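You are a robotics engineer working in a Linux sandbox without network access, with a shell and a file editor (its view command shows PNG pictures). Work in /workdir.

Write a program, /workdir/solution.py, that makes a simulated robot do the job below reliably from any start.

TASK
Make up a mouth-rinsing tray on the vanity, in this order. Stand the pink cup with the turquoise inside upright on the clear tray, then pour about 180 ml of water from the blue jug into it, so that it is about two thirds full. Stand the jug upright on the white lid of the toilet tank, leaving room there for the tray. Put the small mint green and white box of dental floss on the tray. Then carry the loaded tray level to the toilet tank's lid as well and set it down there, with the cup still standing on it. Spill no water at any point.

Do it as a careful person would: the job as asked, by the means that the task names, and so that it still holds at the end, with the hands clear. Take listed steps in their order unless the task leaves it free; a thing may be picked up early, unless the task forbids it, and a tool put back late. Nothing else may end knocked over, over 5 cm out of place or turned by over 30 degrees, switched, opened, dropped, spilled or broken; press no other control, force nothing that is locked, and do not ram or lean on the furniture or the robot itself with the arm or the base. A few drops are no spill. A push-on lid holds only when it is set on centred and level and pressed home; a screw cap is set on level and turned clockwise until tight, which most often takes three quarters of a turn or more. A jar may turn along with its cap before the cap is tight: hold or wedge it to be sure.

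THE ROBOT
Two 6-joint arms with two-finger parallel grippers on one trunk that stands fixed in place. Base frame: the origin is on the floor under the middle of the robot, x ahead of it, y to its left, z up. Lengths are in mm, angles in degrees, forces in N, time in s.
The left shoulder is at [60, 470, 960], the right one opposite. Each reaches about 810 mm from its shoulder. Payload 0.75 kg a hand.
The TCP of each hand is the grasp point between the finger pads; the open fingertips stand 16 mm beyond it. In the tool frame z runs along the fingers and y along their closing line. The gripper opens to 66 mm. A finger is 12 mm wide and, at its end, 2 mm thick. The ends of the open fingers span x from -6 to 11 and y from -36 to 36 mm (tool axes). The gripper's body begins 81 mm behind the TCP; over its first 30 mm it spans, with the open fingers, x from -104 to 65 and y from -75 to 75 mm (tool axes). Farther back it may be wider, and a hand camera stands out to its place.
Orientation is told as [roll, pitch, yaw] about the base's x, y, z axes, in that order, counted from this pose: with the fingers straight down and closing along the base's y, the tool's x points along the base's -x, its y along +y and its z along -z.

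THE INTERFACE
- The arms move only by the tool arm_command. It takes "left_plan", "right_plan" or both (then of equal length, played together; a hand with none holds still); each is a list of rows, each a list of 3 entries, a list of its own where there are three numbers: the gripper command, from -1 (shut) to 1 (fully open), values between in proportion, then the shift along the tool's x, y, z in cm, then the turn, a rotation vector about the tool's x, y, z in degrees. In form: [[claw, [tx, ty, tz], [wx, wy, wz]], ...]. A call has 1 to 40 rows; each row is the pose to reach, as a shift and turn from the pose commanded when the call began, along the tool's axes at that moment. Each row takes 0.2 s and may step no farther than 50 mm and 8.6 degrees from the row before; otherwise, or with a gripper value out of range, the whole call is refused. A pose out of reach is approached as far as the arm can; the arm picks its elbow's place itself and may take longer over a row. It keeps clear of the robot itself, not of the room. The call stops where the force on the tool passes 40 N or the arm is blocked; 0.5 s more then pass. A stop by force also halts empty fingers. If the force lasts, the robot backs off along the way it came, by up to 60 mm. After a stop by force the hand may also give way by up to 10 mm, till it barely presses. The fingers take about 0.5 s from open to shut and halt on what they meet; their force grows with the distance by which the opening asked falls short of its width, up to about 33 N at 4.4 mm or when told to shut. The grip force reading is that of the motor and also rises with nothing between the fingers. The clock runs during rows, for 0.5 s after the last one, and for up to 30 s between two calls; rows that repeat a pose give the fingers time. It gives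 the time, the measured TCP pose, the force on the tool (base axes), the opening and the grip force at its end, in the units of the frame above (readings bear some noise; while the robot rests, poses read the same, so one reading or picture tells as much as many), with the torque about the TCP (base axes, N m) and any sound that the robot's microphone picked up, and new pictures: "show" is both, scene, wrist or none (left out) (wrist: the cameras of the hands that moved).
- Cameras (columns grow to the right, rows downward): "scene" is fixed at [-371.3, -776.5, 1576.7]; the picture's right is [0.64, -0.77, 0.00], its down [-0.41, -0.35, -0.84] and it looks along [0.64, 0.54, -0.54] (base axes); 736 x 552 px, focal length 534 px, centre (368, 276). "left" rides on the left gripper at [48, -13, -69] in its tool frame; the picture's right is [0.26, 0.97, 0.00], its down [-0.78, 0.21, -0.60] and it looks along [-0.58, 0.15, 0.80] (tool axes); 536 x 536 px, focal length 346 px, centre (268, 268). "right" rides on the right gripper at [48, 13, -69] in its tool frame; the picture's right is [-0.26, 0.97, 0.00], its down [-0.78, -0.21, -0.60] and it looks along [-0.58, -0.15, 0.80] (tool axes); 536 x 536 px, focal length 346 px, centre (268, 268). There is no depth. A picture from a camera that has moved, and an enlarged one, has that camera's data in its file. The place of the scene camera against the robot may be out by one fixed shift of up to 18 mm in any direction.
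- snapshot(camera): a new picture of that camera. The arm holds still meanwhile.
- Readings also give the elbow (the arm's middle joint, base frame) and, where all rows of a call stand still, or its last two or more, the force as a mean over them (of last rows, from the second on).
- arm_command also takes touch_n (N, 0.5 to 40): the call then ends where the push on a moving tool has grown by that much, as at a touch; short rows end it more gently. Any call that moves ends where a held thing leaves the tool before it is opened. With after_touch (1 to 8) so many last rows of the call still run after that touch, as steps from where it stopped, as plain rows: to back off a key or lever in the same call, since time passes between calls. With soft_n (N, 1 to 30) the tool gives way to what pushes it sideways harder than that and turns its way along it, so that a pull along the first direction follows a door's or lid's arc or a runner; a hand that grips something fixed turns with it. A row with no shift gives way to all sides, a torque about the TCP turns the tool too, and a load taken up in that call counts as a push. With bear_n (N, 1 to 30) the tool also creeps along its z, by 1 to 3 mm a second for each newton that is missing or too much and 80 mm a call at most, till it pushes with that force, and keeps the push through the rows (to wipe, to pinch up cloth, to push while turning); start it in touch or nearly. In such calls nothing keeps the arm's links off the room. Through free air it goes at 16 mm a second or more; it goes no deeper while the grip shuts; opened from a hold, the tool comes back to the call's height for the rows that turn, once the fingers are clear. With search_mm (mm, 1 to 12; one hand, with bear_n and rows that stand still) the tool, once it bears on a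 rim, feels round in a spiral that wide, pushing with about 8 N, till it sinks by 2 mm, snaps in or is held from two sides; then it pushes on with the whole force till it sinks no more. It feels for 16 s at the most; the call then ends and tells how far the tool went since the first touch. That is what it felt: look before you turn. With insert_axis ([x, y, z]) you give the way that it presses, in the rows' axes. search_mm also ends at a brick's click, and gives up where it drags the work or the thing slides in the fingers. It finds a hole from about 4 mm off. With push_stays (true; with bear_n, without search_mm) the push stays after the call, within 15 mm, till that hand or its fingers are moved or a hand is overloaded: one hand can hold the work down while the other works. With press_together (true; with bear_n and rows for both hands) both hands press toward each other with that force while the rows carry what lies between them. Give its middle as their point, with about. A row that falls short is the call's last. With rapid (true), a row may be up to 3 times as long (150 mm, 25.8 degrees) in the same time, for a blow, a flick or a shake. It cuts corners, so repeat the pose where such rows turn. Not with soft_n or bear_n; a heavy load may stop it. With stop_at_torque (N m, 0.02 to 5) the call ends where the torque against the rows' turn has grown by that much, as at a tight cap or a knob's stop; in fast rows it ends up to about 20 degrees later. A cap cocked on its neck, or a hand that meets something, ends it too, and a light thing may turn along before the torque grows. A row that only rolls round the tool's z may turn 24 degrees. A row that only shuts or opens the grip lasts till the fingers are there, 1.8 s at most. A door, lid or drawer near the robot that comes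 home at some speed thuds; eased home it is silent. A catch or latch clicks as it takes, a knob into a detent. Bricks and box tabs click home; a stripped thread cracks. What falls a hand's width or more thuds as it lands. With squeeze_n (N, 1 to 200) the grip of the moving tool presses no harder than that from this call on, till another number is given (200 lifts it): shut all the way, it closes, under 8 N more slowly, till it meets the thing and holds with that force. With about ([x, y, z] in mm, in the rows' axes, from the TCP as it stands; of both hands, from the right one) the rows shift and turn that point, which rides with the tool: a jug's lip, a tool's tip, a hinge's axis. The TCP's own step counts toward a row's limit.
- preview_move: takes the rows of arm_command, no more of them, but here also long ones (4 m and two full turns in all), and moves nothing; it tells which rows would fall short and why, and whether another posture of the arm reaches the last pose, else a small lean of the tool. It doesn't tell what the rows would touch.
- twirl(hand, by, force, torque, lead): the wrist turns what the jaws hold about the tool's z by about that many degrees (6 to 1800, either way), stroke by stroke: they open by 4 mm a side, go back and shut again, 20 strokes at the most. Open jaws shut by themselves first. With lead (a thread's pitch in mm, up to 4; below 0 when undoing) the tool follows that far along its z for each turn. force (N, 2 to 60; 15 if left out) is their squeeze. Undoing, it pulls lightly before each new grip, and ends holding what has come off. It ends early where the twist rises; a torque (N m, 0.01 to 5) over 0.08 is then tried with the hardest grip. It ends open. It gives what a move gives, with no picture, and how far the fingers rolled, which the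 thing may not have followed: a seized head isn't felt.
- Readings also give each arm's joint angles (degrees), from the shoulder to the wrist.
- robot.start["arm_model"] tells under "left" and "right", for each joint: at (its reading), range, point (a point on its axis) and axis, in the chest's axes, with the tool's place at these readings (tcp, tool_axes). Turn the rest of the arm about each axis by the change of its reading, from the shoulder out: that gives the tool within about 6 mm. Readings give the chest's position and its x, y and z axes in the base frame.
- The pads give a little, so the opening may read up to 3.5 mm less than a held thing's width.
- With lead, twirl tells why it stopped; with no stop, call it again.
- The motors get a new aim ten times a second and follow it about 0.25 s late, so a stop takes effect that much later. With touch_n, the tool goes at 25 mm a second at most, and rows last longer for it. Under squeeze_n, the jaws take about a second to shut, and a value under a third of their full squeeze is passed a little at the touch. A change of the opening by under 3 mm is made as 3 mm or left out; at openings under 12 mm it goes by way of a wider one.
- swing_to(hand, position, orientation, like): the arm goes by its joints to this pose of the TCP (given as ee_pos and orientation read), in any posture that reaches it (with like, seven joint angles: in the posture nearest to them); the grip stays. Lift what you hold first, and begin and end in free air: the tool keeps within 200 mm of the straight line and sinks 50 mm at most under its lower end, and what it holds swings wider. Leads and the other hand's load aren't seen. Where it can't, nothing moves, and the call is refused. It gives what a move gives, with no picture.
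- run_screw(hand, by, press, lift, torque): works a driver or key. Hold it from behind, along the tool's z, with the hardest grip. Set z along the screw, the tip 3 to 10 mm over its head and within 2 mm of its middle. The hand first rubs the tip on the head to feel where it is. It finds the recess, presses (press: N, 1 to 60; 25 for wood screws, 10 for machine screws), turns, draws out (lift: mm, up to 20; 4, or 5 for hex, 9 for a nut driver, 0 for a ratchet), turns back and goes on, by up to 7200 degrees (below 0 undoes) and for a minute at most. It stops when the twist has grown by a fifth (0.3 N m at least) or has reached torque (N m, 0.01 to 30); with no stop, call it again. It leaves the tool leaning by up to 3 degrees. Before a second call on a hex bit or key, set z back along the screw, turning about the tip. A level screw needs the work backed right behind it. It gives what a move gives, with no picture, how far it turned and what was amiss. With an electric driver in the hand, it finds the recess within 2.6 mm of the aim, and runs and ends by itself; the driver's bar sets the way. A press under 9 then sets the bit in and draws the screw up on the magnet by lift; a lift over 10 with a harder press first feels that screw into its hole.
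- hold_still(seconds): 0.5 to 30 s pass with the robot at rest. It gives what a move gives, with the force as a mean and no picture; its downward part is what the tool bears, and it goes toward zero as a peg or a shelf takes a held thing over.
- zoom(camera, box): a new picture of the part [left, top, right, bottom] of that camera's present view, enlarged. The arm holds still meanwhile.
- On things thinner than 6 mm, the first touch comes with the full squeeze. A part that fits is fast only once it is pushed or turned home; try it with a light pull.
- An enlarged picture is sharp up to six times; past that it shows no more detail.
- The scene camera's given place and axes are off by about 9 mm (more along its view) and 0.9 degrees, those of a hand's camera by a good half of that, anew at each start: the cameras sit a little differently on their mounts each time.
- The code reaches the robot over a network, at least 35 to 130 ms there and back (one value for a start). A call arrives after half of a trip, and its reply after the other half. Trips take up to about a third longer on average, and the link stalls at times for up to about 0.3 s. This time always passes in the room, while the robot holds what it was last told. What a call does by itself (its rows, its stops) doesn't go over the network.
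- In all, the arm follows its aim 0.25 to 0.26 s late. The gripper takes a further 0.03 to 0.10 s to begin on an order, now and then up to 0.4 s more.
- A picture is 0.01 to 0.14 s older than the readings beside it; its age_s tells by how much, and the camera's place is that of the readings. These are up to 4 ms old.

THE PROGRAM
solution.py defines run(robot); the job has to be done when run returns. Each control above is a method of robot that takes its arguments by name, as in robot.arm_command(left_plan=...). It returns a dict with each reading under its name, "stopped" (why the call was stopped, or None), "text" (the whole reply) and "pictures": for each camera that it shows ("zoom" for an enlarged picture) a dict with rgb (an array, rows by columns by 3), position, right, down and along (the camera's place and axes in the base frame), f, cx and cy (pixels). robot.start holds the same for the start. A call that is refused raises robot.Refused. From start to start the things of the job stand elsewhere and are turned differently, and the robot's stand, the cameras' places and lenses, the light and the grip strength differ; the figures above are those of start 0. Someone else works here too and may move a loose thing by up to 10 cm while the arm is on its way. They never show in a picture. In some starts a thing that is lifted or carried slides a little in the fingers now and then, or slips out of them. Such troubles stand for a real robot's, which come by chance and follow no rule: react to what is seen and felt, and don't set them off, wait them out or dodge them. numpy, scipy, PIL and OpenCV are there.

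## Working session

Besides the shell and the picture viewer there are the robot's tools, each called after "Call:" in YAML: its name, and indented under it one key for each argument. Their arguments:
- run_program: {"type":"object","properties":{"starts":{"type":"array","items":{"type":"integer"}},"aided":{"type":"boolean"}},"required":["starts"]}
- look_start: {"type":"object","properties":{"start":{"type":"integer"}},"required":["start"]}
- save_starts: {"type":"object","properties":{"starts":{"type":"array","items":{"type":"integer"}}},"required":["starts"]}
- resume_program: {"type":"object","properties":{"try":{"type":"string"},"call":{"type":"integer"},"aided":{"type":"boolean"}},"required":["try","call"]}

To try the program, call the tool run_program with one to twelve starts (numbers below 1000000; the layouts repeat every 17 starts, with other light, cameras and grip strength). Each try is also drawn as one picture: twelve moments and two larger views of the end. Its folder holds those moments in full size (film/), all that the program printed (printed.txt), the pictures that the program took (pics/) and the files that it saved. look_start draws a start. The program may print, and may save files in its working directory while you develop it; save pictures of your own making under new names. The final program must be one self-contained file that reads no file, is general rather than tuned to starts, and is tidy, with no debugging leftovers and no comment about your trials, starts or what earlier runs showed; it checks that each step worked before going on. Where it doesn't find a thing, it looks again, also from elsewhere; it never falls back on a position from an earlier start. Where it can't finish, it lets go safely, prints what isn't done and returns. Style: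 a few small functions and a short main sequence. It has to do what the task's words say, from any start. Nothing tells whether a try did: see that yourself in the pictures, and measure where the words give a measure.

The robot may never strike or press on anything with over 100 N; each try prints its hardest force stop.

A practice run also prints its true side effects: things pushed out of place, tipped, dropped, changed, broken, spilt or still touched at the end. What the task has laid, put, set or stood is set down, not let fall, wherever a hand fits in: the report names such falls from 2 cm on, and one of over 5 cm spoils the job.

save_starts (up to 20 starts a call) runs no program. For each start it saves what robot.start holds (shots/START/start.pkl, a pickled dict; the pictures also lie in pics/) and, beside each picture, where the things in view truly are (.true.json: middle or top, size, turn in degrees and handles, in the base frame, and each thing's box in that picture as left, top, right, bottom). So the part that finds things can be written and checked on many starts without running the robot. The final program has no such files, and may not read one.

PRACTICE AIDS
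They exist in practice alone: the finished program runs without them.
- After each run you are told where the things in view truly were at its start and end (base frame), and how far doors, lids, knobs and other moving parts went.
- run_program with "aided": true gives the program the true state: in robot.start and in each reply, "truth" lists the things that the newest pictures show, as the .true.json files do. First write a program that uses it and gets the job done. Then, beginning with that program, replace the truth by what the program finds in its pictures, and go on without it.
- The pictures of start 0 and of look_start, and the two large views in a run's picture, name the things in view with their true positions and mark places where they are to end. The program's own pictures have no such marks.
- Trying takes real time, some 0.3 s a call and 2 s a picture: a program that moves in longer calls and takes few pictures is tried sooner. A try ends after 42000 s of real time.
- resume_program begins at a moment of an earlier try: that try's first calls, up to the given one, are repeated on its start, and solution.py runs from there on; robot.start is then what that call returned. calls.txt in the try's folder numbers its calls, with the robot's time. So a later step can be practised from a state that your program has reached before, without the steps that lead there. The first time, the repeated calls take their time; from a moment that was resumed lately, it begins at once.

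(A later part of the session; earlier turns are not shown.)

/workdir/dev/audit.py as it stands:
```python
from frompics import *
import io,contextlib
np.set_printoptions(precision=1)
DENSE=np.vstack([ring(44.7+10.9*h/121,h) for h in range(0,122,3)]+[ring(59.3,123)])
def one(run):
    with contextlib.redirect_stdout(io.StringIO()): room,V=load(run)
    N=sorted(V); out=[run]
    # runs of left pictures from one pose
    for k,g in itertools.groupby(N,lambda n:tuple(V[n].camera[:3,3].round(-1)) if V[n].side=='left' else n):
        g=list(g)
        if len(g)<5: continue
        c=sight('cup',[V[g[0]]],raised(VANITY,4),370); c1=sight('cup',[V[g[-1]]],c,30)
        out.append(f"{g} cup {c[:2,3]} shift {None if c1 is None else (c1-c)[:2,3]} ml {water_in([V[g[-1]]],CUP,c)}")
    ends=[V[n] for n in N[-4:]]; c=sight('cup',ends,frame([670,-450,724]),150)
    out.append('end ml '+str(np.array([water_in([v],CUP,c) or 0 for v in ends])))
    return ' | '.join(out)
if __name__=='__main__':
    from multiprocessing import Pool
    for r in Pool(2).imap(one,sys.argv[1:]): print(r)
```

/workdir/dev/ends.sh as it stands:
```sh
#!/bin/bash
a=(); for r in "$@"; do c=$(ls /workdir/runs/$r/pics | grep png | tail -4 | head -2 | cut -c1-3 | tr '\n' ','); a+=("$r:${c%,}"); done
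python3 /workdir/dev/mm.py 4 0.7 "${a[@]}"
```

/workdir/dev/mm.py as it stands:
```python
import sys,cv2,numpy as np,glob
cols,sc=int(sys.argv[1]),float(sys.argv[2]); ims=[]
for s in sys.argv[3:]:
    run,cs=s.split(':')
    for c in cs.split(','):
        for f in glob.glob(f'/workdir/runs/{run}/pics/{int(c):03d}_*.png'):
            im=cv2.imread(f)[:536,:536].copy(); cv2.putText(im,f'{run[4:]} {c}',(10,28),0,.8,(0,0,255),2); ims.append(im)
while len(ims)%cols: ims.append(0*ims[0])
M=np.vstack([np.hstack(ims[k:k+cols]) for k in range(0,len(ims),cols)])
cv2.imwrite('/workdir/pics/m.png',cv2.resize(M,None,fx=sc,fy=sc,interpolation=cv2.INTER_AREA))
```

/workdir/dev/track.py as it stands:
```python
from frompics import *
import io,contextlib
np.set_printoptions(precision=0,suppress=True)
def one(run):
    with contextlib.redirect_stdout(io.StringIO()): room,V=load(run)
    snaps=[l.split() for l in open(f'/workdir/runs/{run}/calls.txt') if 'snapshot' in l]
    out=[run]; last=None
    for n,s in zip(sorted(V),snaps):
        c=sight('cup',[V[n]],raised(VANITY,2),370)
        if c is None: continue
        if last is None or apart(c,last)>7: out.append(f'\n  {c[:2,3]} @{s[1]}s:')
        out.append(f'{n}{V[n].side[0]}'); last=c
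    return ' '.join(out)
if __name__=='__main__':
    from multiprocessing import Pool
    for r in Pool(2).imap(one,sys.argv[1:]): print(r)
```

Call:
run_program:
  starts: [7021,7028]

```text
start 7021: the program ran to its end; ended at 707 s after 239 calls; force stops 0; side effects: none; picture: runs/052_start7021/film.png
truly, at the start (base frame, mm): rinsing cup middle [307.0, 90.0, 825.0], turned 170.0 degrees; clear tray top [330.0, -20.0, 783.0], turned 0.0 degrees; bath jug middle [512.0, -25.0, 843.0], turned -99.0 degrees; toilet tank lid top [676.0, -493.0, 720.0], turned -90.0 degrees; dental floss box middle [232.0, 314.0, 798.0], turned 46.0 degrees; clear tray middle [330.0, -20.0, 794.0], turned 0.0 degrees; floss box lid middle [232.0, 314.0, 822.0], turned to -0.0 degrees (shut 0.0, open 140.0); argan oil bottle cap middle [666.0, -108.0, 941.0], turned -90.0 degrees; nail remover bottle cap middle [656.0, -19.0, 906.0], turned -90.0 degrees; aloe gel bottle cap middle [702.0, -119.0, 967.0], turned -90.0 degrees; tea tree oil bottle cap middle [670.0, -64.0, 924.0], turned -90.0 degrees; serum bottle cap middle [687.0, -22.0, 947.0], turned -90.0 degrees; face wash tube middle [663.0, 42.0, 869.0], turned -98.0 degrees; argan oil bottle middle [666.0, -108.0, 872.0], turned -90.0 degrees; body mist can cap middle [726.0, 55.0, 1011.0], turned -110.0 degrees; body mist can button middle [726.0, 55.0, 1011.0], slid to -0.0 (shut 0.0, open 3.0)
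truly, at the end (base frame, mm): rinsing cup middle [650.0, -478.0, 769.0], turned -82.0 degrees; clear tray top [648.0, -445.0, 723.0], turned -90.0 degrees; bath jug middle [647.0, -659.0, 782.0], turned -135.0 degrees; toilet tank lid top [676.0, -493.0, 720.0], turned -90.0 degrees; dental floss box middle [646.0, -382.0, 742.0], turned -20.0 degrees; clear tray middle [648.0, -445.0, 734.0], turned -90.0 degrees
truly, parts that move: floss box lid turns from 0 (shut) to 140 (open) degrees: -0 at the start, -0 to -0 on the way, -0 at the end; body mist can button slides from 0 (shut) to 3 (open) mm: -0 at the start, -0 to -0 on the way, -0 at the end; soap dispenser pump slides from 0 (shut) to 14 (open) mm: -0 at the start, -0 to -0 on the way, -0 at the end; basin cold tap turns from 0 (shut) to 80 (open) degrees: 0 at the start, 0 to 0 on the way, 0 at the end; basin stopper slides from 0 (shut) to 10 (open) mm: 0 at the start, 0 to 0 on the way, 0 at the end; basin hot tap turns from 0 (shut) to 80 (open) degrees: 0 at the start, 0 to 0 on the way, 0 at the end; flush lever turns from 0 (shut) to 35 (open) degrees: -0 at the start, -0 to -0 on the way, -0 at the end; right tip-out tray turns from 0 (shut) to 42 (open) degrees: -0 at the start, -0 to -0 on the way, -0 at the end
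Done, with 185 ml in the cup.

start 7028: the program ran to its end; ended at 666 s after 244 calls; force stops 0; side effects: none; picture: runs/052_start7028/film.png
truly, at the start (base frame, mm): rinsing cup middle [260.0, 140.0, 825.0], turned -90.0 degrees; clear tray top [330.0, 30.0, 783.0], turned 0.0 degrees; bath jug middle [500.0, 30.0, 843.0], turned 180.0 degrees; toilet tank lid top [676.0, -443.0, 720.0], turned -90.0 degrees; dental floss box middle [300.0, 210.0, 798.0], turned 177.0 degrees; clear tray middle [330.0, 30.0, 794.0], turned 0.0 degrees; floss box lid middle [300.0, 210.0, 822.0], turned to -0.0 degrees (shut 0.0, open 140.0); nail remover bottle cap middle [656.0, 31.0, 906.0], turned -90.0 degrees; argan oil bottle cap middle [666.0, -58.0, 941.0], turned -90.0 degrees; serum bottle cap middle [687.0, 28.0, 947.0], turned -90.0 degrees; tea tree oil bottle cap middle [670.0, -14.0, 924.0], turned -90.0 degrees
truly, at the end (base frame, mm): rinsing cup middle [653.0, -431.0, 769.0], turned -164.0 degrees; clear tray top [652.0, -394.0, 723.0], turned -90.0 degrees; bath jug middle [644.0, -585.0, 782.0], turned 117.0 degrees; toilet tank lid top [676.0, -443.0, 720.0], turned -90.0 degrees; dental floss box middle [652.0, -332.0, 742.0], turned -179.0 degrees; clear tray middle [652.0, -394.0, 734.0], turned -90.0 degrees
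truly, parts that move: floss box lid turns from 0 (shut) to 140 (open) degrees: -0 at the start, -0 to -0 on the way, -0 at the end; body mist can button slides from 0 (shut) to 3 (open) mm: -0 at the start, -0 to -0 on the way, -0 at the end; basin cold tap turns from 0 (shut) to 80 (open) degrees: 0 at the start, 0 to 0 on the way, 0 at the end; soap dispenser pump slides from 0 (shut) to 14 (open) mm: -0 at the start, -0 to -0 on the way, -0 at the end; pop-up drain rod slides from 0 (shut) to 30 (open) mm: -0 at the start, -0 to -0 on the way, -0 at the end; basin stopper slides from 0 (shut) to 10 (open) mm: 0 at the start, 0 to 0 on the way, 0 at the end; basin hot tap turns from 0 (shut) to 80 (open) degrees: 0 at the start, 0 to 0 on the way, 0 at the end; flush lever turns from 0 (shut) to 35 (open) degrees: -0 at the start, -0 to -0 on the way, -0 at the end
Done, with 192 ml in the cup.
```

Call:
run_program:
  starts: [7030,7032,7033,7034,7036,7037,7038,7039,7040,7041]

```text
start 7030: the program ran to its end; ended at 721 s after 255 calls; force stops 0; side effects: none; picture: runs/053_start7030/film.png
truly, at the start (base frame, mm): rinsing cup middle [312.0, 106.0, 825.0], turned 44.0 degrees; clear tray top [330.0, -20.0, 783.0], turned 0.0 degrees; bath jug middle [500.0, -20.0, 843.0], turned 180.0 degrees; toilet tank lid top [676.0, -493.0, 720.0], turned -90.0 degrees; dental floss box middle [233.0, 206.0, 798.0], turned -14.0 degrees; clear tray middle [330.0, -20.0, 794.0], turned 0.0 degrees; floss box lid middle [233.0, 206.0, 822.0], turned to -0.0 degrees (shut 0.0, open 140.0); argan oil bottle cap middle [666.0, -108.0, 941.0], turned -90.0 degrees; nail remover bottle cap middle [656.0, -19.0, 906.0], turned -90.0 degrees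; tea tree oil bottle cap middle [670.0, -64.0, 924.0], turned -90.0 degrees; aloe gel bottle cap middle [702.0, -119.0, 967.0], turned -90.0 degrees; serum bottle cap middle [687.0, -22.0, 947.0], turned -90.0 degrees; face wash tube middle [663.0, 42.0, 869.0], turned -98.0 degrees; nail remover bottle middle [656.0, -19.0, 847.0], turned -90.0 degrees; body mist can cap middle [726.0, 55.0, 1011.0], turned -110.0 degrees; body mist can button middle [726.0, 55.0, 1011.0], slid to -0.0 (shut 0.0, open 3.0)
truly, at the end (base frame, mm): rinsing cup middle [657.0, -479.0, 769.0], turned -65.0 degrees; clear tray top [654.0, -444.0, 723.0], turned -90.0 degrees; bath jug middle [644.0, -635.0, 782.0], turned 108.0 degrees; toilet tank lid top [676.0, -493.0, 720.0], turned -90.0 degrees; dental floss box middle [650.0, -382.0, 742.0], turned -179.0 degrees; clear tray middle [654.0, -444.0, 734.0], turned -90.0 degrees
truly, parts that move: floss box lid turns from 0 (shut) to 140 (open) degrees: -0 at the start, -0 to -0 on the way, -0 at the end; body mist can button slides from 0 (shut) to 3 (open) mm: -0 at the start, -0 to -0 on the way, -0 at the end; basin cold tap turns from 0 (shut) to 80 (open) degrees: 0 at the start, 0 to 0 on the way, 0 at the end; soap dispenser pump slides from 0 (shut) to 14 (open) mm: -0 at the start, -0 to -0 on the way, -0 at the end; basin stopper slides from 0 (shut) to 10 (open) mm: 0 at the start, 0 to 0 on the way, 0 at the end; flush lever turns from 0 (shut) to 35 (open) degrees: -0 at the start, -0 to -0 on the way, -0 at the end; right tip-out tray turns from 0 (shut) to 42 (open) degrees: -0 at the start, -0 to -0 on the way, -0 at the end; face wash tube flip lid turns from 0 (shut) to 150 (open) degrees: -0 at the start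, -0 to -0 on the way, -0 at the end
Done, with 191 ml in the cup.

start 7032: the program ran to its end; ended at 683 s after 233 calls; force stops 0; side effects: none; picture: runs/053_start7032/film.png
truly, at the start (base frame, mm): rinsing cup middle [262.0, 183.0, 825.0], turned 6.0 degrees; clear tray top [330.0, 30.0, 783.0], turned 0.0 degrees; bath jug middle [500.0, 30.0, 843.0], turned 180.0 degrees; toilet tank lid top [676.0, -443.0, 720.0], turned -90.0 degrees; dental floss box middle [371.0, 142.0, 798.0], turned 50.0 degrees; clear tray middle [330.0, 30.0, 794.0], turned 0.0 degrees; floss box lid middle [371.0, 142.0, 822.0], turned to -0.0 degrees (shut 0.0, open 140.0); argan oil bottle cap middle [666.0, -58.0, 941.0], turned -90.0 degrees; aloe gel bottle cap middle [702.0, -69.0, 967.0], turned -90.0 degrees; tea tree oil bottle cap middle [670.0, -14.0, 924.0], turned -90.0 degrees; nail remover bottle cap middle [656.0, 31.0, 906.0], turned -90.0 degrees; argan oil bottle middle [666.0, -58.0, 872.0], turned -90.0 degrees; serum bottle cap middle [687.0, 29.0, 947.0], turned -90.0 degrees; aloe gel bottle middle [702.0, -69.0, 880.0], turned -90.0 degrees; micellar water bottle cap middle [735.0, -44.0, 975.0], turned -90.0 degrees; face wash tube middle [663.0, 92.0, 869.0], turned -98.0 degrees
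truly, at the end (base frame, mm): rinsing cup middle [656.0, -433.0, 769.0], turned -67.0 degrees; clear tray top [652.0, -399.0, 723.0], turned -90.0 degrees; bath jug middle [648.0, -593.0, 782.0], turned 107.0 degrees; toilet tank lid top [676.0, -443.0, 720.0], turned -90.0 degrees; dental floss box middle [650.0, -338.0, 742.0], turned 2.0 degrees; clear tray middle [652.0, -399.0, 734.0], turned -90.0 degrees; shower curtain middle [369.0, -876.0, 1088.0], its own corners [[792.0, -858.0, 190.0], [-205.0, -849.0, 197.0], [-88.0, -941.0, 1987.0], [763.0, -945.0, 1988.0]], 4% lying open
truly, parts that move: floss box lid turns from 0 (shut) to 140 (open) degrees: -0 at the start, -0 to -0 on the way, -0 at the end; soap dispenser pump slides from 0 (shut) to 14 (open) mm: -0 at the start, -0 to -0 on the way, -0 at the end; body mist can button slides from 0 (shut) to 3 (open) mm: -0 at the start, -0 to -0 on the way, -0 at the end; basin cold tap turns from 0 (shut) to 80 (open) degrees: 0 at the start, 0 to 0 on the way, 0 at the end; pop-up drain rod slides from 0 (shut) to 30 (open) mm: -0 at the start, -0 to -0 on the way, -0 at the end; basin hot tap turns from 0 (shut) to 80 (open) degrees: 0 at the start, 0 to 0 on the way, 0 at the end; basin stopper slides from 0 (shut) to 10 (open) mm: 0 at the start, 0 to 0 on the way, 0 at the end; flush lever turns from 0 (shut) to 35 (open) degrees: -0 at the start, -0 to -0 on the way, -0 at the end
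Done, with 186 ml in the cup.

start 7033: the program ran to its end; ended at 811 s after 273 calls; force stops 1, the hardest at 40 N; side effects: none; picture: runs/053_start7033/film.png
truly, at the start (base frame, mm): rinsing cup middle [310.0, 140.0, 825.0], turned -90.0 degrees; clear tray top [333.0, 20.0, 783.0], turned -180.0 degrees; bath jug middle [550.0, 30.0, 843.0], turned 180.0 degrees; toilet tank lid top [726.0, -443.0, 720.0], turned -90.0 degrees; dental floss box middle [300.0, 325.0, 798.0], turned -62.0 degrees; clear tray middle [333.0, 20.0, 794.0], turned -180.0 degrees; floss box lid middle [300.0, 325.0, 822.0], turned to -0.0 degrees (shut 0.0, open 140.0)
truly, at the end (base frame, mm): rinsing cup middle [705.0, -426.0, 769.0], turned -165.0 degrees; clear tray top [701.0, -392.0, 723.0], turned 90.0 degrees; bath jug middle [679.0, -599.0, 782.0], turned 161.0 degrees; toilet tank lid top [726.0, -443.0, 720.0], turned -90.0 degrees; dental floss box middle [696.0, -334.0, 742.0], turned 179.0 degrees; clear tray middle [701.0, -392.0, 734.0], turned 90.0 degrees
truly, parts that move: floss box lid turns from 0 (shut) to 140 (open) degrees: -0 at the start, -0 to -0 on the way, -0 at the end; basin cold tap turns from 0 (shut) to 80 (open) degrees: 0 at the start, 0 to 0 on the way, 0 at the end; soap dispenser pump slides from 0 (shut) to 14 (open) mm: -0 at the start, -0 to -0 on the way, -0 at the end; basin hot tap turns from 0 (shut) to 80 (open) degrees: 0 at the start, 0 to 0 on the way, 0 at the end; basin stopper slides from 0 (shut) to 10 (open) mm: 0 at the start, 0 to 0 on the way, 0 at the end; body mist can button slides from 0 (shut) to 3 (open) mm: -0 at the start, -0 to -0 on the way, -0 at the end; flush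 lever turns from 0 (shut) to 35 (open) degrees: -0 at the start, -0 to -0 on the way, -0 at the end; right tip-out tray turns from 0 (shut) to 42 (open) degrees: -0 at the start, -0 to -0 on the way, -0 at the end
Done, with 183 ml in the cup.

start 7034: the program ran to its end; ended at 737 s after 254 calls; force stops 0; side effects: none; picture: runs/053_start7034/film.png
truly, at the start (base frame, mm): rinsing cup middle [302.0, 116.0, 825.0], turned -174.0 degrees; clear tray top [380.0, -20.0, 783.0], turned 0.0 degrees; bath jug middle [550.0, -20.0, 843.0], turned 180.0 degrees; toilet tank lid top [726.0, -493.0, 720.0], turned -90.0 degrees; dental floss box middle [280.0, 311.0, 798.0], turned 17.0 degrees; clear tray middle [380.0, -20.0, 794.0], turned 0.0 degrees; floss box lid middle [280.0, 311.0, 822.0], turned to -0.0 degrees (shut 0.0, open 140.0)
truly, at the end (base frame, mm): rinsing cup middle [698.0, -487.0, 769.0], turned 41.0 degrees; clear tray top [697.0, -447.0, 723.0], turned -91.0 degrees; bath jug middle [687.0, -638.0, 782.0], turned 107.0 degrees; toilet tank lid top [726.0, -493.0, 720.0], turned -90.0 degrees; dental floss box middle [696.0, -385.0, 742.0], turned -1.0 degrees; clear tray middle [697.0, -447.0, 734.0], turned -91.0 degrees
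truly, parts that move: floss box lid turns from 0 (shut) to 140 (open) degrees: -0 at the start, -0 to -0 on the way, -0 at the end; body mist can button slides from 0 (shut) to 3 (open) mm: -0 at the start, -0 to -0 on the way, -0 at the end; basin cold tap turns from 0 (shut) to 80 (open) degrees: 0 at the start, 0 to 0 on the way, 0 at the end; soap dispenser pump slides from 0 (shut) to 14 (open) mm: -0 at the start, -0 to -0 on the way, -0 at the end; pop-up drain rod slides from 0 (shut) to 30 (open) mm: -0 at the start, -0 to -0 on the way, -0 at the end; basin hot tap turns from 0 (shut) to 80 (open) degrees: 0 at the start, 0 to 0 on the way, 0 at the end; basin stopper slides from 0 (shut) to 10 (open) mm: 0 at the start, 0 to 0 on the way, 0 at the end; flush lever turns from 0 (shut) to 35 (open) degrees: -0 at the start, -0 to -0 on the way, -0 at the end
Done, with 193 ml in the cup.

start 7036: the program ran to its end; ended at 795 s after 275 calls; force stops 0; side effects: none; picture: runs/053_start7036/film.png
truly, at the start (base frame, mm): rinsing cup middle [359.0, 142.0, 825.0], turned -86.0 degrees; clear tray top [380.0, 30.0, 783.0], turned 0.0 degrees; bath jug middle [567.0, 46.0, 843.0], turned -94.0 degrees; toilet tank lid top [726.0, -443.0, 720.0], turned -90.0 degrees; dental floss box middle [293.0, 311.0, 798.0], turned 27.0 degrees; clear tray middle [380.0, 30.0, 794.0], turned 0.0 degrees; floss box lid middle [293.0, 311.0, 822.0], turned to -0.0 degrees (shut 0.0, open 140.0); argan oil bottle cap middle [716.0, -58.0, 941.0], turned -90.0 degrees
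truly, at the end (base frame, mm): rinsing cup middle [701.0, -430.0, 769.0], turned 22.0 degrees; clear tray top [693.0, -397.0, 723.0], turned -88.0 degrees; bath jug middle [682.0, -604.0, 782.0], turned 170.0 degrees; toilet tank lid top [726.0, -443.0, 720.0], turned -90.0 degrees; dental floss box middle [690.0, -334.0, 742.0], turned 2.0 degrees; clear tray middle [693.0, -397.0, 734.0], turned -88.0 degrees
truly, parts that move: floss box lid turns from 0 (shut) to 140 (open) degrees: -0 at the start, -0 to -0 on the way, -0 at the end; body mist can button slides from 0 (shut) to 3 (open) mm: -0 at the start, -0 to -0 on the way, -0 at the end; basin stopper slides from 0 (shut) to 10 (open) mm: 0 at the start, 0 to 0 on the way, 0 at the end; basin cold tap turns from 0 (shut) to 80 (open) degrees: 0 at the start, 0 to 0 on the way, 0 at the end; soap dispenser pump slides from 0 (shut) to 14 (open) mm: -0 at the start, -0 to -0 on the way, -0 at the end; pop-up drain rod slides from 0 (shut) to 30 (open) mm: -0 at the start, -0 to -0 on the way, -0 at the end; basin hot tap turns from 0 (shut) to 80 (open) degrees: 0 at the start, 0 to 0 on the way, 0 at the end; right tip-out tray turns from 0 (shut) to 42 (open) degrees: -0 at the start, -0 to -0 on the way, -0 at the end
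Done, with 186 ml in the cup.

start 7037: the program ran to its end; ended at 851 s after 280 calls; force stops 0; side effects: none; picture: runs/053_start7037/film.png
truly, at the start (base frame, mm): rinsing cup middle [267.0, 216.0, 825.0], turned 76.0 degrees; clear tray top [330.0, 30.0, 783.0], turned 0.0 degrees; bath jug middle [500.0, 30.0, 843.0], turned 180.0 degrees; toilet tank lid top [676.0, -443.0, 720.0], turned -90.0 degrees; dental floss box middle [349.0, 117.0, 798.0], turned -148.0 degrees; clear tray middle [330.0, 30.0, 794.0], turned 0.0 degrees; floss box lid middle [349.0, 117.0, 822.0], turned to -0.0 degrees (shut 0.0, open 140.0); argan oil bottle cap middle [666.0, -58.0, 941.0], turned -90.0 degrees; aloe gel bottle cap middle [702.0, -69.0, 967.0], turned -90.0 degrees; tea tree oil bottle cap middle [670.0, -14.0, 924.0], turned -90.0 degrees; nail remover bottle cap middle [656.0, 31.0, 906.0], turned -90.0 degrees; argan oil bottle middle [666.0, -58.0, 872.0], turned -90.0 degrees
truly, at the end (base frame, mm): rinsing cup middle [655.0, -430.0, 769.0], turned -135.0 degrees; clear tray top [652.0, -394.0, 723.0], turned -90.0 degrees; bath jug middle [645.0, -585.0, 782.0], turned 110.0 degrees; toilet tank lid top [676.0, -443.0, 720.0], turned -90.0 degrees; dental floss box middle [648.0, -333.0, 742.0], turned -180.0 degrees; clear tray middle [652.0, -394.0, 734.0], turned -90.0 degrees
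truly, parts that move: floss box lid turns from 0 (shut) to 140 (open) degrees: -0 at the start, -0 to -0 on the way, -0 at the end; body mist can button slides from 0 (shut) to 3 (open) mm: -0 at the start, -0 to -0 on the way, -0 at the end; basin cold tap turns from 0 (shut) to 80 (open) degrees: 0 at the start, 0 to 0 on the way, 0 at the end; soap dispenser pump slides from 0 (shut) to 14 (open) mm: -0 at the start, -0 to -0 on the way, -0 at the end; pop-up drain rod slides from 0 (shut) to 30 (open) mm: -0 at the start, -0 to -0 on the way, -0 at the end; basin hot tap turns from 0 (shut) to 80 (open) degrees: 0 at the start, 0 to 0 on the way, 0 at the end; flush lever turns from 0 (shut) to 35 (open) degrees: -0 at the start, -0 to -0 on the way, -0 at the end; basin stopper slides from 0 (shut) to 10 (open) mm: 0 at the start, 0 to 0 on the way, 0 at the end
Trouble: the cup is not where it was seen
Done, with 185 ml in the cup.

start 7038: the program ran to its end; ended at 696 s after 238 calls; force stops 0; side effects: none; picture: runs/053_start7038/film.png
truly, at the start (base frame, mm): rinsing cup middle [307.0, 90.0, 825.0], turned 170.0 degrees; clear tray top [330.0, -20.0, 783.0], turned 0.0 degrees; bath jug middle [512.0, -24.0, 843.0], turned -99.0 degrees; toilet tank lid top [676.0, -493.0, 720.0], turned -90.0 degrees; dental floss box middle [232.0, 314.0, 798.0], turned 46.0 degrees; clear tray middle [330.0, -20.0, 794.0], turned 0.0 degrees; floss box lid middle [232.0, 314.0, 822.0], turned to -0.0 degrees (shut 0.0, open 140.0); argan oil bottle cap middle [666.0, -108.0, 941.0], turned -90.0 degrees; nail remover bottle cap middle [656.0, -19.0, 906.0], turned -90.0 degrees; aloe gel bottle cap middle [702.0, -119.0, 967.0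], turned -90.0 degrees; tea tree oil bottle cap middle [670.0, -64.0, 924.0], turned -90.0 degrees; serum bottle cap middle [687.0, -21.0, 947.0], turned -90.0 degrees; argan oil bottle middle [666.0, -108.0, 872.0], turned -90.0 degrees; face wash tube middle [663.0, 42.0, 869.0], turned -98.0 degrees; nail remover bottle middle [656.0, -19.0, 847.0], turned -90.0 degrees; body mist can cap middle [726.0, 55.0, 1011.0], turned -110.0 degrees
truly, at the end (base frame, mm): rinsing cup middle [655.0, -479.0, 769.0], turned -44.0 degrees; clear tray top [654.0, -444.0, 723.0], turned -90.0 degrees; bath jug middle [635.0, -670.0, 782.0], turned -137.0 degrees; toilet tank lid top [676.0, -493.0, 720.0], turned -90.0 degrees; dental floss box middle [651.0, -383.0, 742.0], turned -20.0 degrees; clear tray middle [654.0, -444.0, 734.0], turned -90.0 degrees
truly, parts that move: floss box lid turns from 0 (shut) to 140 (open) degrees: -0 at the start, -0 to -0 on the way, -0 at the end; body mist can button slides from 0 (shut) to 3 (open) mm: -0 at the start, -0 to -0 on the way, -0 at the end; soap dispenser pump slides from 0 (shut) to 14 (open) mm: -0 at the start, -0 to -0 on the way, -0 at the end; basin cold tap turns from 0 (shut) to 80 (open) degrees: 0 at the start, 0 to 0 on the way, 0 at the end; basin stopper slides from 0 (shut) to 10 (open) mm: 0 at the start, 0 to 0 on the way, 0 at the end; flush lever turns from 0 (shut) to 35 (open) degrees: -0 at the start, -0 to -0 on the way, -0 at the end; right tip-out tray turns from 0 (shut) to 42 (open) degrees: -0 at the start, -0 to -0 on the way, -0 at the end; left tip-out tray turns from 0 (shut) to 42 (open) degrees: -0 at the start, -0 to -0 on the way, -0 at the end
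Done, with 183 ml in the cup.

start 7039: the program ran to its end; ended at 819 s after 292 calls; force stops 0; side effects: none; picture: runs/053_start7039/film.png
truly, at the start (base frame, mm): rinsing cup middle [313.0, 99.0, 825.0], turned -13.0 degrees; clear tray top [330.0, -20.0, 783.0], turned 0.0 degrees; bath jug middle [500.0, -20.0, 843.0], turned 180.0 degrees; toilet tank lid top [676.0, -493.0, 720.0], turned -90.0 degrees; dental floss box middle [252.0, 318.0, 798.0], turned 123.0 degrees; clear tray middle [330.0, -20.0, 794.0], turned 0.0 degrees; floss box lid middle [252.0, 318.0, 822.0], turned to -0.0 degrees (shut 0.0, open 140.0); argan oil bottle cap middle [666.0, -108.0, 941.0], turned -90.0 degrees; tea tree oil bottle cap middle [670.0, -64.0, 924.0], turned -90.0 degrees; aloe gel bottle cap middle [702.0, -119.0, 967.0], turned -90.0 degrees; nail remover bottle cap middle [656.0, -19.0, 906.0], turned -90.0 degrees; serum bottle cap middle [687.0, -21.0, 947.0], turned -90.0 degrees; argan oil bottle middle [666.0, -108.0, 872.0], turned -90.0 degrees; tea tree oil bottle middle [670.0, -64.0, 856.0], turned -90.0 degrees; micellar water bottle cap middle [735.0, -94.0, 975.0], turned -90.0 degrees; aloe gel bottle middle [702.0, -119.0, 880.0], turned -90.0 degrees
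truly, at the end (base frame, mm): rinsing cup middle [653.0, -481.0, 769.0], turned -179.0 degrees; clear tray top [652.0, -443.0, 723.0], turned -90.0 degrees; bath jug middle [644.0, -636.0, 782.0], turned 109.0 degrees; toilet tank lid top [676.0, -493.0, 720.0], turned -90.0 degrees; dental floss box middle [647.0, -382.0, 742.0], turned 1.0 degrees; clear tray middle [652.0, -443.0, 734.0], turned -90.0 degrees
truly, parts that move: floss box lid turns from 0 (shut) to 140 (open) degrees: -0 at the start, -0 to -0 on the way, -0 at the end; body mist can button slides from 0 (shut) to 3 (open) mm: -0 at the start, -0 to -0 on the way, -0 at the end; basin cold tap turns from 0 (shut) to 80 (open) degrees: 0 at the start, 0 to 0 on the way, 0 at the end; soap dispenser pump slides from 0 (shut) to 14 (open) mm: -0 at the start, -0 to -0 on the way, -0 at the end; basin stopper slides from 0 (shut) to 10 (open) mm: 0 at the start, 0 to 0 on the way, 0 at the end; flush lever turns from 0 (shut) to 35 (open) degrees: -0 at the start, -0 to -0 on the way, -0 at the end
Trouble: the cup is not where it was seen
Done, with 193 ml in the cup.

start 7040: the program ran to its end; ended at 770 s after 264 calls; force stops 0; side effects: none; picture: runs/053_start7040/film.png
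truly, at the start (base frame, mm): rinsing cup middle [271.0, 169.0, 825.0], turned 48.0 degrees; clear tray top [290.0, -47.0, 783.0], turned -168.0 degrees; bath jug middle [519.0, -13.0, 843.0], turned 77.0 degrees; toilet tank lid top [676.0, -493.0, 720.0], turned -90.0 degrees; dental floss box middle [263.0, 295.0, 798.0], turned 135.0 degrees; clear tray middle [290.0, -47.0, 794.0], turned -168.0 degrees; floss box lid middle [263.0, 295.0, 822.0], turned to -0.0 degrees (shut 0.0, open 140.0); nail remover bottle cap middle [656.0, -19.0, 906.0], turned -90.0 degrees; serum bottle cap middle [687.0, -21.0, 947.0], turned -90.0 degrees; face wash tube middle [663.0, 42.0, 869.0], turned -98.0 degrees; tea tree oil bottle cap middle [670.0, -64.0, 924.0], turned -90.0 degrees
truly, at the end (base frame, mm): rinsing cup middle [653.0, -481.0, 769.0], turned 146.0 degrees; clear tray top [651.0, -445.0, 723.0], turned 90.0 degrees; bath jug middle [669.0, -643.0, 782.0], turned 28.0 degrees; toilet tank lid top [676.0, -493.0, 720.0], turned -90.0 degrees; dental floss box middle [647.0, -385.0, 742.0], turned 162.0 degrees; clear tray middle [651.0, -445.0, 734.0], turned 90.0 degrees; lotion bottle cap middle [343.0, 654.0, 965.0], turned 125.0 degrees; eye wash bottle cap middle [405.0, 636.0, 961.0], turned -90.0 degrees; hair oil bottle cap middle [388.0, 669.0, 963.0], turned -90.0 degrees; toothbrush middle [264.0, 637.0, 874.0], turned -166.0 degrees; deodorant stick cap middle [293.0, 692.0, 939.0], turned -40.0 degrees; mouthwash bottle cap middle [475.0, 645.0, 957.0], turned -70.0 degrees; lotion bottle middle [343.0, 654.0, 877.0], turned 125.0 degrees; deodorant stick cap middle [329.0, 717.0, 945.0], turned -28.0 degrees; eye wash bottle middle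 [405.0, 636.0, 875.0], turned -90.0 degrees; hair oil bottle middle [388.0, 669.0, 881.0], turned -90.0 degrees
truly, parts that move: floss box lid turns from 0 (shut) to 140 (open) degrees: -0 at the start, -0 to -0 on the way, -0 at the end; body mist can button slides from 0 (shut) to 3 (open) mm: -0 at the start, -0 to -0 on the way, -0 at the end; basin stopper slides from 0 (shut) to 10 (open) mm: 0 at the start, 0 to 0 on the way, 0 at the end; basin cold tap turns from 0 (shut) to 80 (open) degrees: 0 at the start, 0 to 0 on the way, 0 at the end; soap dispenser pump slides from 0 (shut) to 14 (open) mm: -0 at the start, -0 to -0 on the way, -0 at the end; pop-up drain rod slides from 0 (shut) to 30 (open) mm: -0 at the start, -0 to -0 on the way, -0 at the end; basin hot tap turns from 0 (shut) to 80 (open) degrees: 0 at the start, 0 to 0 on the way, 0 at the end; flush lever turns from 0 (shut) to 35 (open) degrees: -0 at the start, -0 to -0 on the way, -0 at the end
Done, with 181 ml in the cup.

start 7041: the program ran to its end; ended at 691 s after 241 calls; force stops 0; side effects: none; picture: runs/053_start7041/film.png
truly, at the start (base frame, mm): rinsing cup middle [271.0, 178.0, 825.0], turned -5.0 degrees; clear tray top [296.0, -46.0, 783.0], turned -179.0 degrees; bath jug middle [500.0, -20.0, 843.0], turned 180.0 degrees; toilet tank lid top [676.0, -493.0, 720.0], turned -90.0 degrees; dental floss box middle [353.0, 105.0, 798.0], turned -122.0 degrees; clear tray middle [296.0, -46.0, 794.0], turned -179.0 degrees; floss box lid middle [353.0, 105.0, 822.0], turned to -0.0 degrees (shut 0.0, open 140.0); argan oil bottle cap middle [666.0, -108.0, 941.0], turned -90.0 degrees; aloe gel bottle cap middle [702.0, -119.0,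 967.0], turned -90.0 degrees; tea tree oil bottle cap middle [670.0, -64.0, 924.0], turned -90.0 degrees; nail remover bottle cap middle [656.0, -19.0, 906.0], turned -90.0 degrees; argan oil bottle middle [666.0, -108.0, 872.0], turned -90.0 degrees; serum bottle cap middle [687.0, -21.0, 947.0], turned -90.0 degrees; micellar water bottle cap middle [735.0, -94.0, 975.0], turned -90.0 degrees; aloe gel bottle middle [702.0, -119.0, 880.0], turned -90.0 degrees; tea tree oil bottle middle [670.0, -64.0, 856.0], turned -90.0 degrees
truly, at the end (base frame, mm): rinsing cup middle [658.0, -478.0, 769.0], turned -76.0 degrees; clear tray top [654.0, -442.0, 723.0], turned 90.0 degrees; bath jug middle [652.0, -637.0, 782.0], turned 89.0 degrees; toilet tank lid top [676.0, -493.0, 720.0], turned -90.0 degrees; dental floss box middle [653.0, -380.0, 742.0], turned 0.0 degrees; clear tray middle [654.0, -442.0, 734.0], turned 90.0 degrees
truly, parts that move: floss box lid turns from 0 (shut) to 140 (open) degrees: -0 at the start, -0 to -0 on the way, -0 at the end; body mist can button slides from 0 (shut) to 3 (open) mm: -0 at the start, -0 to -0 on the way, -0 at the end; basin cold tap turns from 0 (shut) to 80 (open) degrees: 0 at the start, 0 to 0 on the way, 0 at the end; basin stopper slides from 0 (shut) to 10 (open) mm: 0 at the start, 0 to 0 on the way, 0 at the end; soap dispenser pump slides from 0 (shut) to 14 (open) mm: -0 at the start, -0 to -0 on the way, -0 at the end; pop-up drain rod slides from 0 (shut) to 30 (open) mm: -0 at the start, -0 to -0 on the way, -0 at the end; basin hot tap turns from 0 (shut) to 80 (open) degrees: 0 at the start, 0 to 0 on the way, 0 at the end; flush lever turns from 0 (shut) to 35 (open) degrees: -0 at the start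, -0 to -0 on the way, -0 at the end
Done, with 175 ml in the cup.
```

Call:
save_starts:
  starts: [7028,7030,7032,7033,7034,7036,7037,7038,7039,7040,7041]

```text
shots/7028: start.pkl, pics/000_scene.true.json, pics/000_right.true.json, pics/000_left.true.json
shots/7030: start.pkl, pics/000_scene.true.json, pics/000_right.true.json, pics/000_left.true.json
shots/7032: start.pkl, pics/000_scene.true.json, pics/000_right.true.json, pics/000_left.true.json
shots/7033: start.pkl, pics/000_scene.true.json, pics/000_right.true.json, pics/000_left.true.json
shots/7034: start.pkl, pics/000_scene.true.json, pics/000_right.true.json, pics/000_left.true.json
shots/7036: start.pkl, pics/000_scene.true.json, pics/000_right.true.json, pics/000_left.true.json
shots/7037: start.pkl, pics/000_scene.true.json, pics/000_right.true.json, pics/000_left.true.json
shots/7038: start.pkl, pics/000_scene.true.json, pics/000_right.true.json, pics/000_left.true.json
shots/7039: start.pkl, pics/000_scene.true.json, pics/000_right.true.json, pics/000_left.true.json
shots/7040: start.pkl, pics/000_scene.true.json, pics/000_right.true.json, pics/000_left.true.json
shots/7041: start.pkl, pics/000_scene.true.json, pics/000_right.true.json, pics/000_left.true.json
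```

```bash
cd /workdir; cmp solution.py dev/final_053.py && cmp solution.py runs/053_start7041/solution.py && echo same; sed -i 's/mm.py 4 0.7/mm.py 6 0.6/' dev/ends.sh; dev/ends.sh $(ls runs | grep -E '^05[23]_')
```

```text
same
```

View /workdir/pics/m.png

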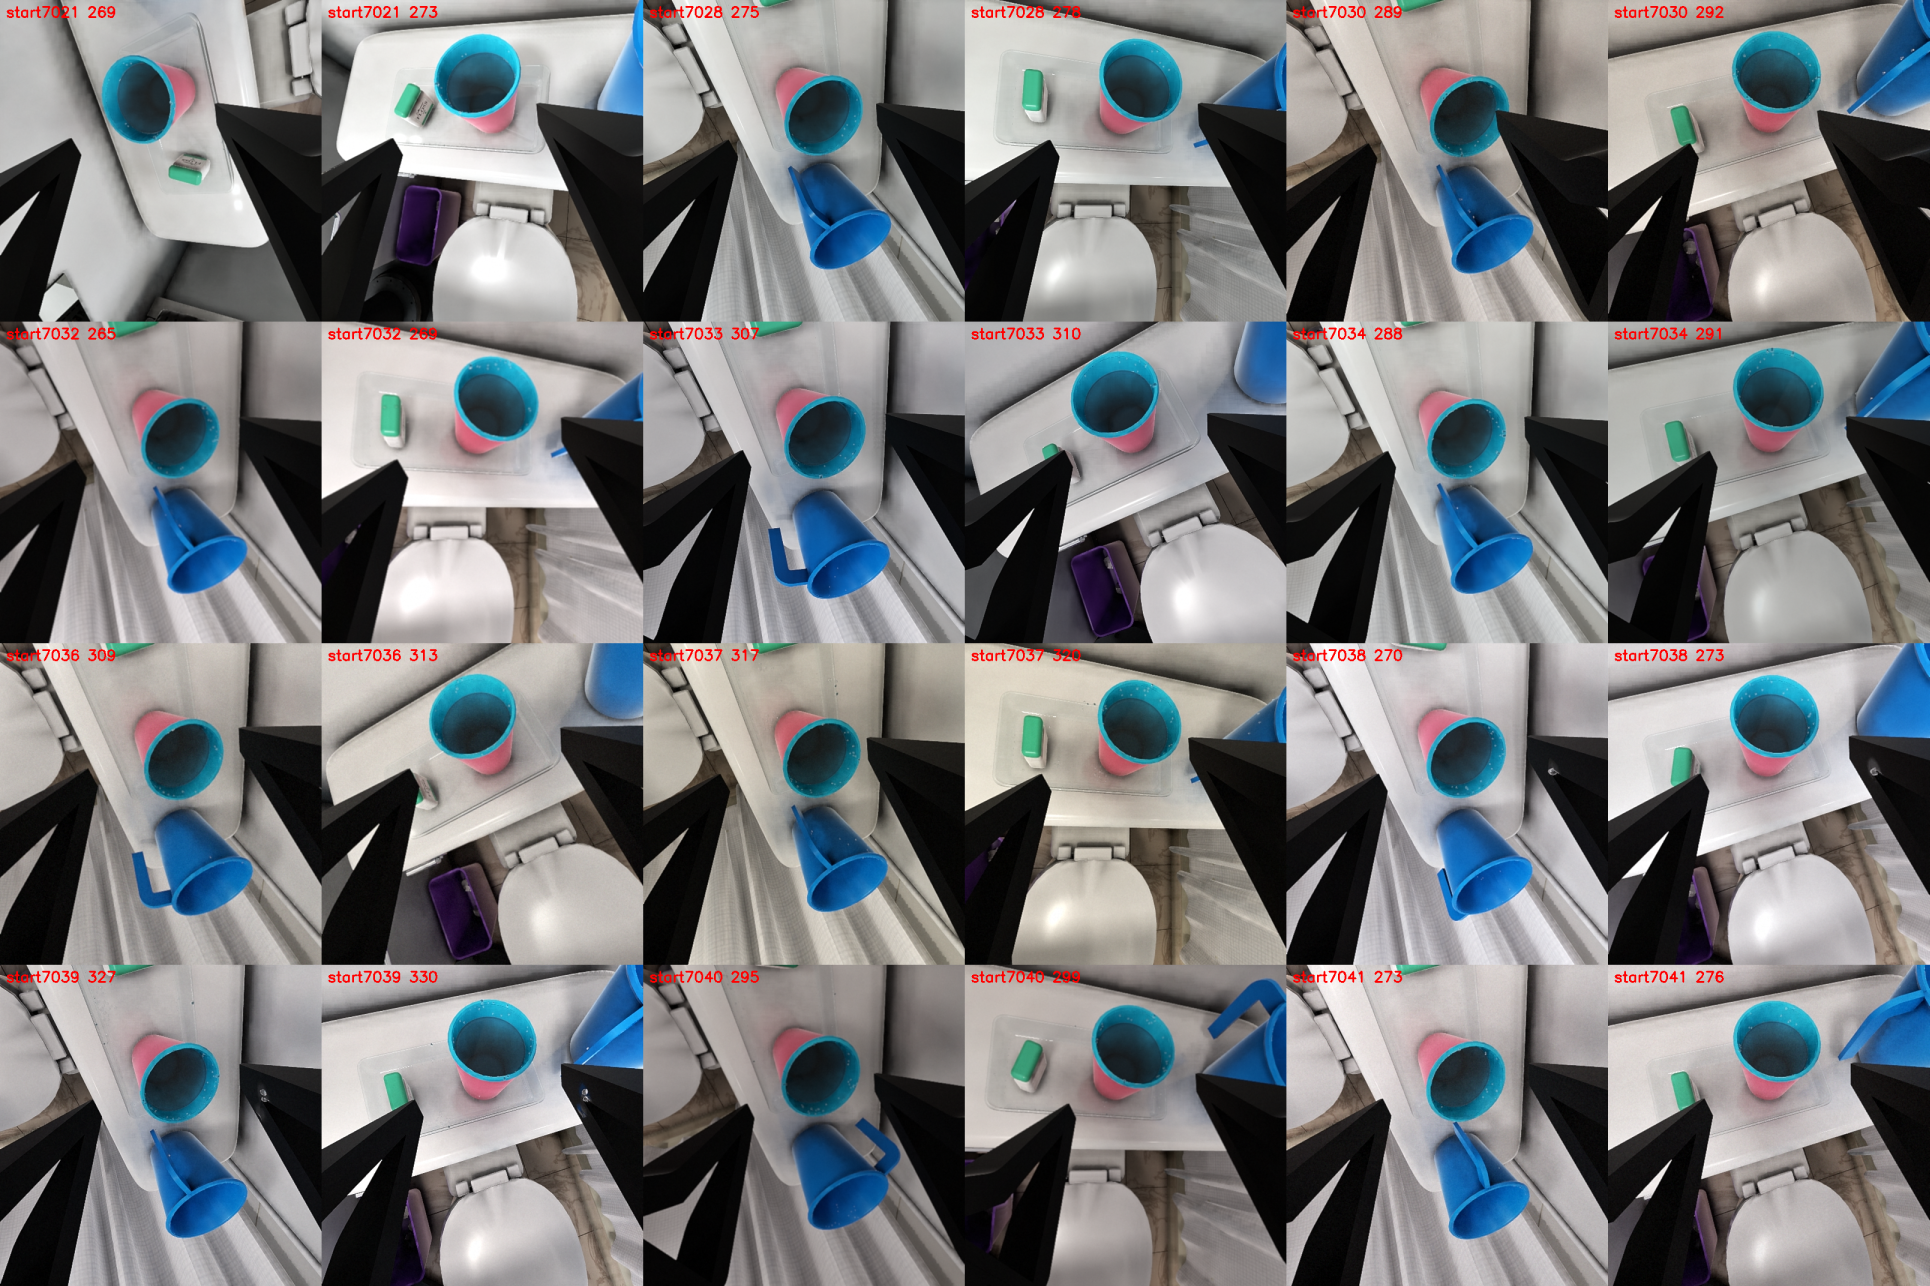

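```bash
cd /workdir/dev; export OMP_NUM_THREADS=1; R=$(ls ../runs | grep -E '^05[23]_'); timeout 200 python3 audit.py $R; timeout 350 python3 track.py $R | cut -c1-150
```

```text
052_start7021 | [149, 151, 153, 155, 157, 159] cup [365.5 -16.3] shift [0.2 0.1] ml None | end ml [188.1 189.  187.2 188.1]
052_start7028 | [147, 149, 151, 154, 156, 158, 167] cup [372.8  31.2] shift [-0.2 -0. ] ml 191.67423180460963 | end ml [193.5 193.5 193.5   0. ]
053_start7030 | [150, 152, 154, 156, 158, 164] cup [367.7 -15.3] shift [-0.1  1.5] ml 106.65095714719371 | [168, 170, 172, 175, 177, 179] cup [367.4 -13.7] shift [-0.1  0. ] ml 114.01471600043551 | end ml [195.3 195.3 194.4 195.3]
053_start7032 | [148, 150, 152, 154, 156, 161] cup [360.3  34.9] shift [ 0.  -0.1] ml 186.34360852151423 | end ml [190.8 190.8 189.    0. ]
053_start7033 | [182, 184, 187, 189, 191, 193, 202] cup [378.3  19.9] shift [0.3 0. ] ml 182.82261731522317 | end ml [189.  189.9 127.6 183.7]
053_start7034 | [145, 147, 149, 151, 153, 155, 164, 168, 170, 173, 175, 177, 179, 183] cup [416.1 -16. ] shift [0.  0.1] ml 192.56842112060127 | end ml [190.8 190.8 185.5 188.1]
053_start7036 | end ml [189.9 190.8 128.4 185.5]
053_start7037 | [198, 200, 202, 204, 206, 208, 213] cup [372.8  30.1] shift [ 0.2 -0.1] ml 185.46090921813553 | end ml [184.6 185.5 186.3   0. ]
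053_start7038 | end ml [186.3 188.1 187.2 189. ]
053_start7039 | [185, 187, 189, 191, 194, 196, 205, 209, 212, 214, 216, 218, 220, 224] cup [362.9 -14.5] shift [0.3 0.9] ml 193.46425794911138 | end ml [195.3 195.3 195.3 195.3]
053_start7040 | [149, 151, 154, 156, 158, 160, 170, 174] cup [327.7 -35.5] shift [-0.1  0.1] ml 109.57853951038368 | [176, 178, 181, 183, 185] cup [327.5 -35.5] shift [-0.2 -0.2] ml 111.78989134798867 | end ml [185.5 186.3 185.5   0. ]
053_start7041 | end ml [177.6 179.3 177.6 178.5]
052_start7021 
  [307.  92.] @0.1s: 1l 6l 9l 11l 16l 18l 21l 25r 28r 31r 36r 38r 41r 54r 58r 70l 
  [304. 130.] @190.9s: 79r 
  [366. -15.] @253.4s: 106l 108l 113r 117r 119r 123r 125r 136l 144l 149l 151l 153l 155l 157l 159l 166l 168l 200r 203r 220l 224l 228r 232r 234r 237r
052_start7028 
  [265. 140.] @0.0s: 1l 6l 8l 11l 15l 17l 20l 26r 28r 31r 35r 38r 41r 59r 64l 68l 71l 74l 
  [265. 166.] @175.9s: 80r 
  [372.  32.] @221.2s: 103l 107l 110r 114r 116r 120r 122r 126r 129r 135l 142l 147l 149l 151l 154l 156l 158l 167l 170l 205r 208r 227l 229l 234r 237r 23
053_start7030 
  [313. 108.] @0.1s: 1l 6l 9l 12l 17l 19l 22l 26r 29r 32r 37r 40r 43r 57r 61r 66l 69l 71l 75l 
  [367. -15.] @236.6s: 103l 107l 111r 114r 117r 121r 123r 127r 130r 148l 150l 152l 154l 156l 158l 164l 168l 170l 172l 175l 177l 179l 186l 188l 222r 22
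053_start7032 
  [259. 184.] @0.1s: 1l 6l 8l 11l 16l 18l 21l 26r 29r 36r 39r 42r 63l 66l 68l 72l 
  [262. 208.] @204.4s: 82r 
  [360.  35.] @238.4s: 101l 105l 108r 112r 115r 118r 121r 124r 128r 133l 146l 148l 150l 152l 154l 156l 161l 188l 191l 196r 200r 217l 219l 224r 227r 22
053_start7033 
  [321. 135.] @0.1s: 1l 6l 9l 12l 18l 21l 23l 28r 31r 33r 38r 41r 43r 57r 65l 70l 74l 
  [379.  20.] @242.2s: 101l 106l 110r 113r 116r 118r 122r 154r 156r 158r 161r 164r 170l 182l 184l 187l 189l 191l 193l 202l 204l 230l 238r 242r 259l 26
053_start7034 
  [298. 116.] @0.1s: 1l 6l 9l 12l 16l 19l 24l 28r 32r 35r 40r 43r 46r 58r 71l 74l 
  [416. -16.] @235.0s: 100l 104l 108r 111r 114r 116r 120r 124r 127r 133l 145l 147l 149l 151l 153l 155l 164l 168l 170l 173l 175l 177l 179l 183l 185l 22
053_start7036 
  [365. 142.] @0.1s: 1l 6l 9l 11l 14l 18l 21l 27r 29r 32r 36r 39r 42r 56r 60r 64l 69l 73l 
  [419.  37.] @244.2s: 106l 110l 114r 117r 120r 123r 126r 130l 156r 159r 162r 165r 168r 181l 186l 188l 190l 192l 194l 196l 206l 208l 242r 245r 262l 26
053_start7037 
  [275. 214.] @0.1s: 1l 6l 9l 12l 18l 21l 24l 29r 32r 34r 37r 41r 44r 72l 75l 
  [268. 127.] @195.4s: 78l 86r 88r 93l 96l 98l 100l 104l 106l 110l 124l 127l 
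  [373.  30.] @408.2s: 157l 161l 164r 167r 169r 174r 178r 181r 186l 193l 198l 200l 202l 204l 206l 208l 213l 215l 249r 252r 269l 273l 277r 280r 283r 28
053_start7038 
  [307.  91.] @0.1s: 1l 6l 9l 11l 16l 18l 21l 25r 28r 31r 36r 39r 41r 53r 57r 67l 
  [366. -14.] @250.4s: 103l 105l 109r 113r 115r 117r 121r 134l 141l 146l 148l 150l 152l 156l 166l 168l 203r 206r 222l 226l 230r 234r 236r 239r 241r
053_start7039 
  [308. 101.] @0.1s: 1l 6l 9l 13l 16l 18l 23l 27r 31r 34r 37r 41r 44r 56r 60r 66l 69l 
  [266. 154.] @187.7s: 80r 89l 93l 95l 112l 115l 
  [363. -14.] @346.6s: 143l 145l 150r 153r 155r 159r 161r 165r 168r 185l 187l 189l 191l 194l 196l 205l 209l 212l 214l 216l 218l 220l 224l 226l 252l 26
053_start7040 
  [272. 170.] @0.1s: 1l 6l 8l 11l 15l 18l 20l 26r 29r 34r 37r 40r 61l 65l 67l 72l 75l 78l 
  [328. -35.] @260.5s: 108l 112l 115r 119r 121r 127r 138l 149l 151l 154l 170l 174l 176l 178l 181l 183l 185l 190l 192l 225r 229r 247l 251l 255r 258r 26
053_start7041 
  [272. 179.] @0.1s: 1l 6l 8l 11l 14l 18l 21l 27r 30r 39r 42r 69l 73l 
  [331. -40.] @236.1s: 103l 107l 112r 116r 118r 124r 128r 149l 151l 153l 155l 157l 159l 167l 169l 203r 207r 225l 229l 233r 236r 239r 242r 244r
```

```bash
cd /workdir; grep -vE "arm_command$|snapshot$" runs/053_start7033/calls.txt | head; cat runs/053_start7033/printed.txt; ls runs/053_start7033/pics | grep png | tr '\n' ' '; for s in 7037 7039; do echo; ls runs/053_start$s/pics | grep png | sed -n '20,42p' | tr '\n' ' '; done
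```

```text
Done, with 183 ml in the cup.
000_left.png 000_right.png 000_scene.png 001_left.png 002_right.png 006_left.png 009_left.png 012_left.png 018_left.png 021_left.png 023_left.png 028_right.png 031_right.png 033_right.png 038_right.png 041_right.png 043_right.png 047_right.png 050_right.png 054_right.png 057_right.png 061_right.png 065_left.png 068_left.png 070_left.png 074_left.png 080_right.png 083_right.png 101_left.png 106_left.png 110_right.png 113_right.png 116_right.png 118_right.png 122_right.png 126_left.png 129_left.png 135_right.png 154_right.png 156_right.png 158_right.png 161_right.png 164_right.png 170_left.png 178_left.png 182_left.png 184_left.png 187_left.png 189_left.png 191_left.png 193_left.png 202_left.png 204_left.png 221_right.png 223_right.png 225_right.png 230_left.png 233_left.png 238_right.png 242_right.png 259_left.png 261_left.png 266_right.png 269_right.png 271_right.png 274_right.png 277_right.png 280_right.png 287_left.png 290_left.png 307_right.png 310_right.png 313_right.png 316_right.png 
056_right.png 060_right.png 063_right.png 068_left.png 072_left.png 075_left.png 078_left.png 086_right.png 088_right.png 093_left.png 096_left.png 098_left.png 100_left.png 104_left.png 106_left.png 110_left.png 114_right.png 116_right.png 119_right.png 124_left.png 127_left.png 132_right.png 135_right.png 
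053_right.png 056_right.png 060_right.png 064_left.png 066_left.png 069_left.png 072_left.png 080_right.png 084_right.png 089_left.png 093_left.png 095_left.png 099_left.png 102_right.png 105_right.png 107_right.png 112_left.png 115_left.png 121_right.png 125_right.png 143_left.png 145_left.png 150_right.png 
```

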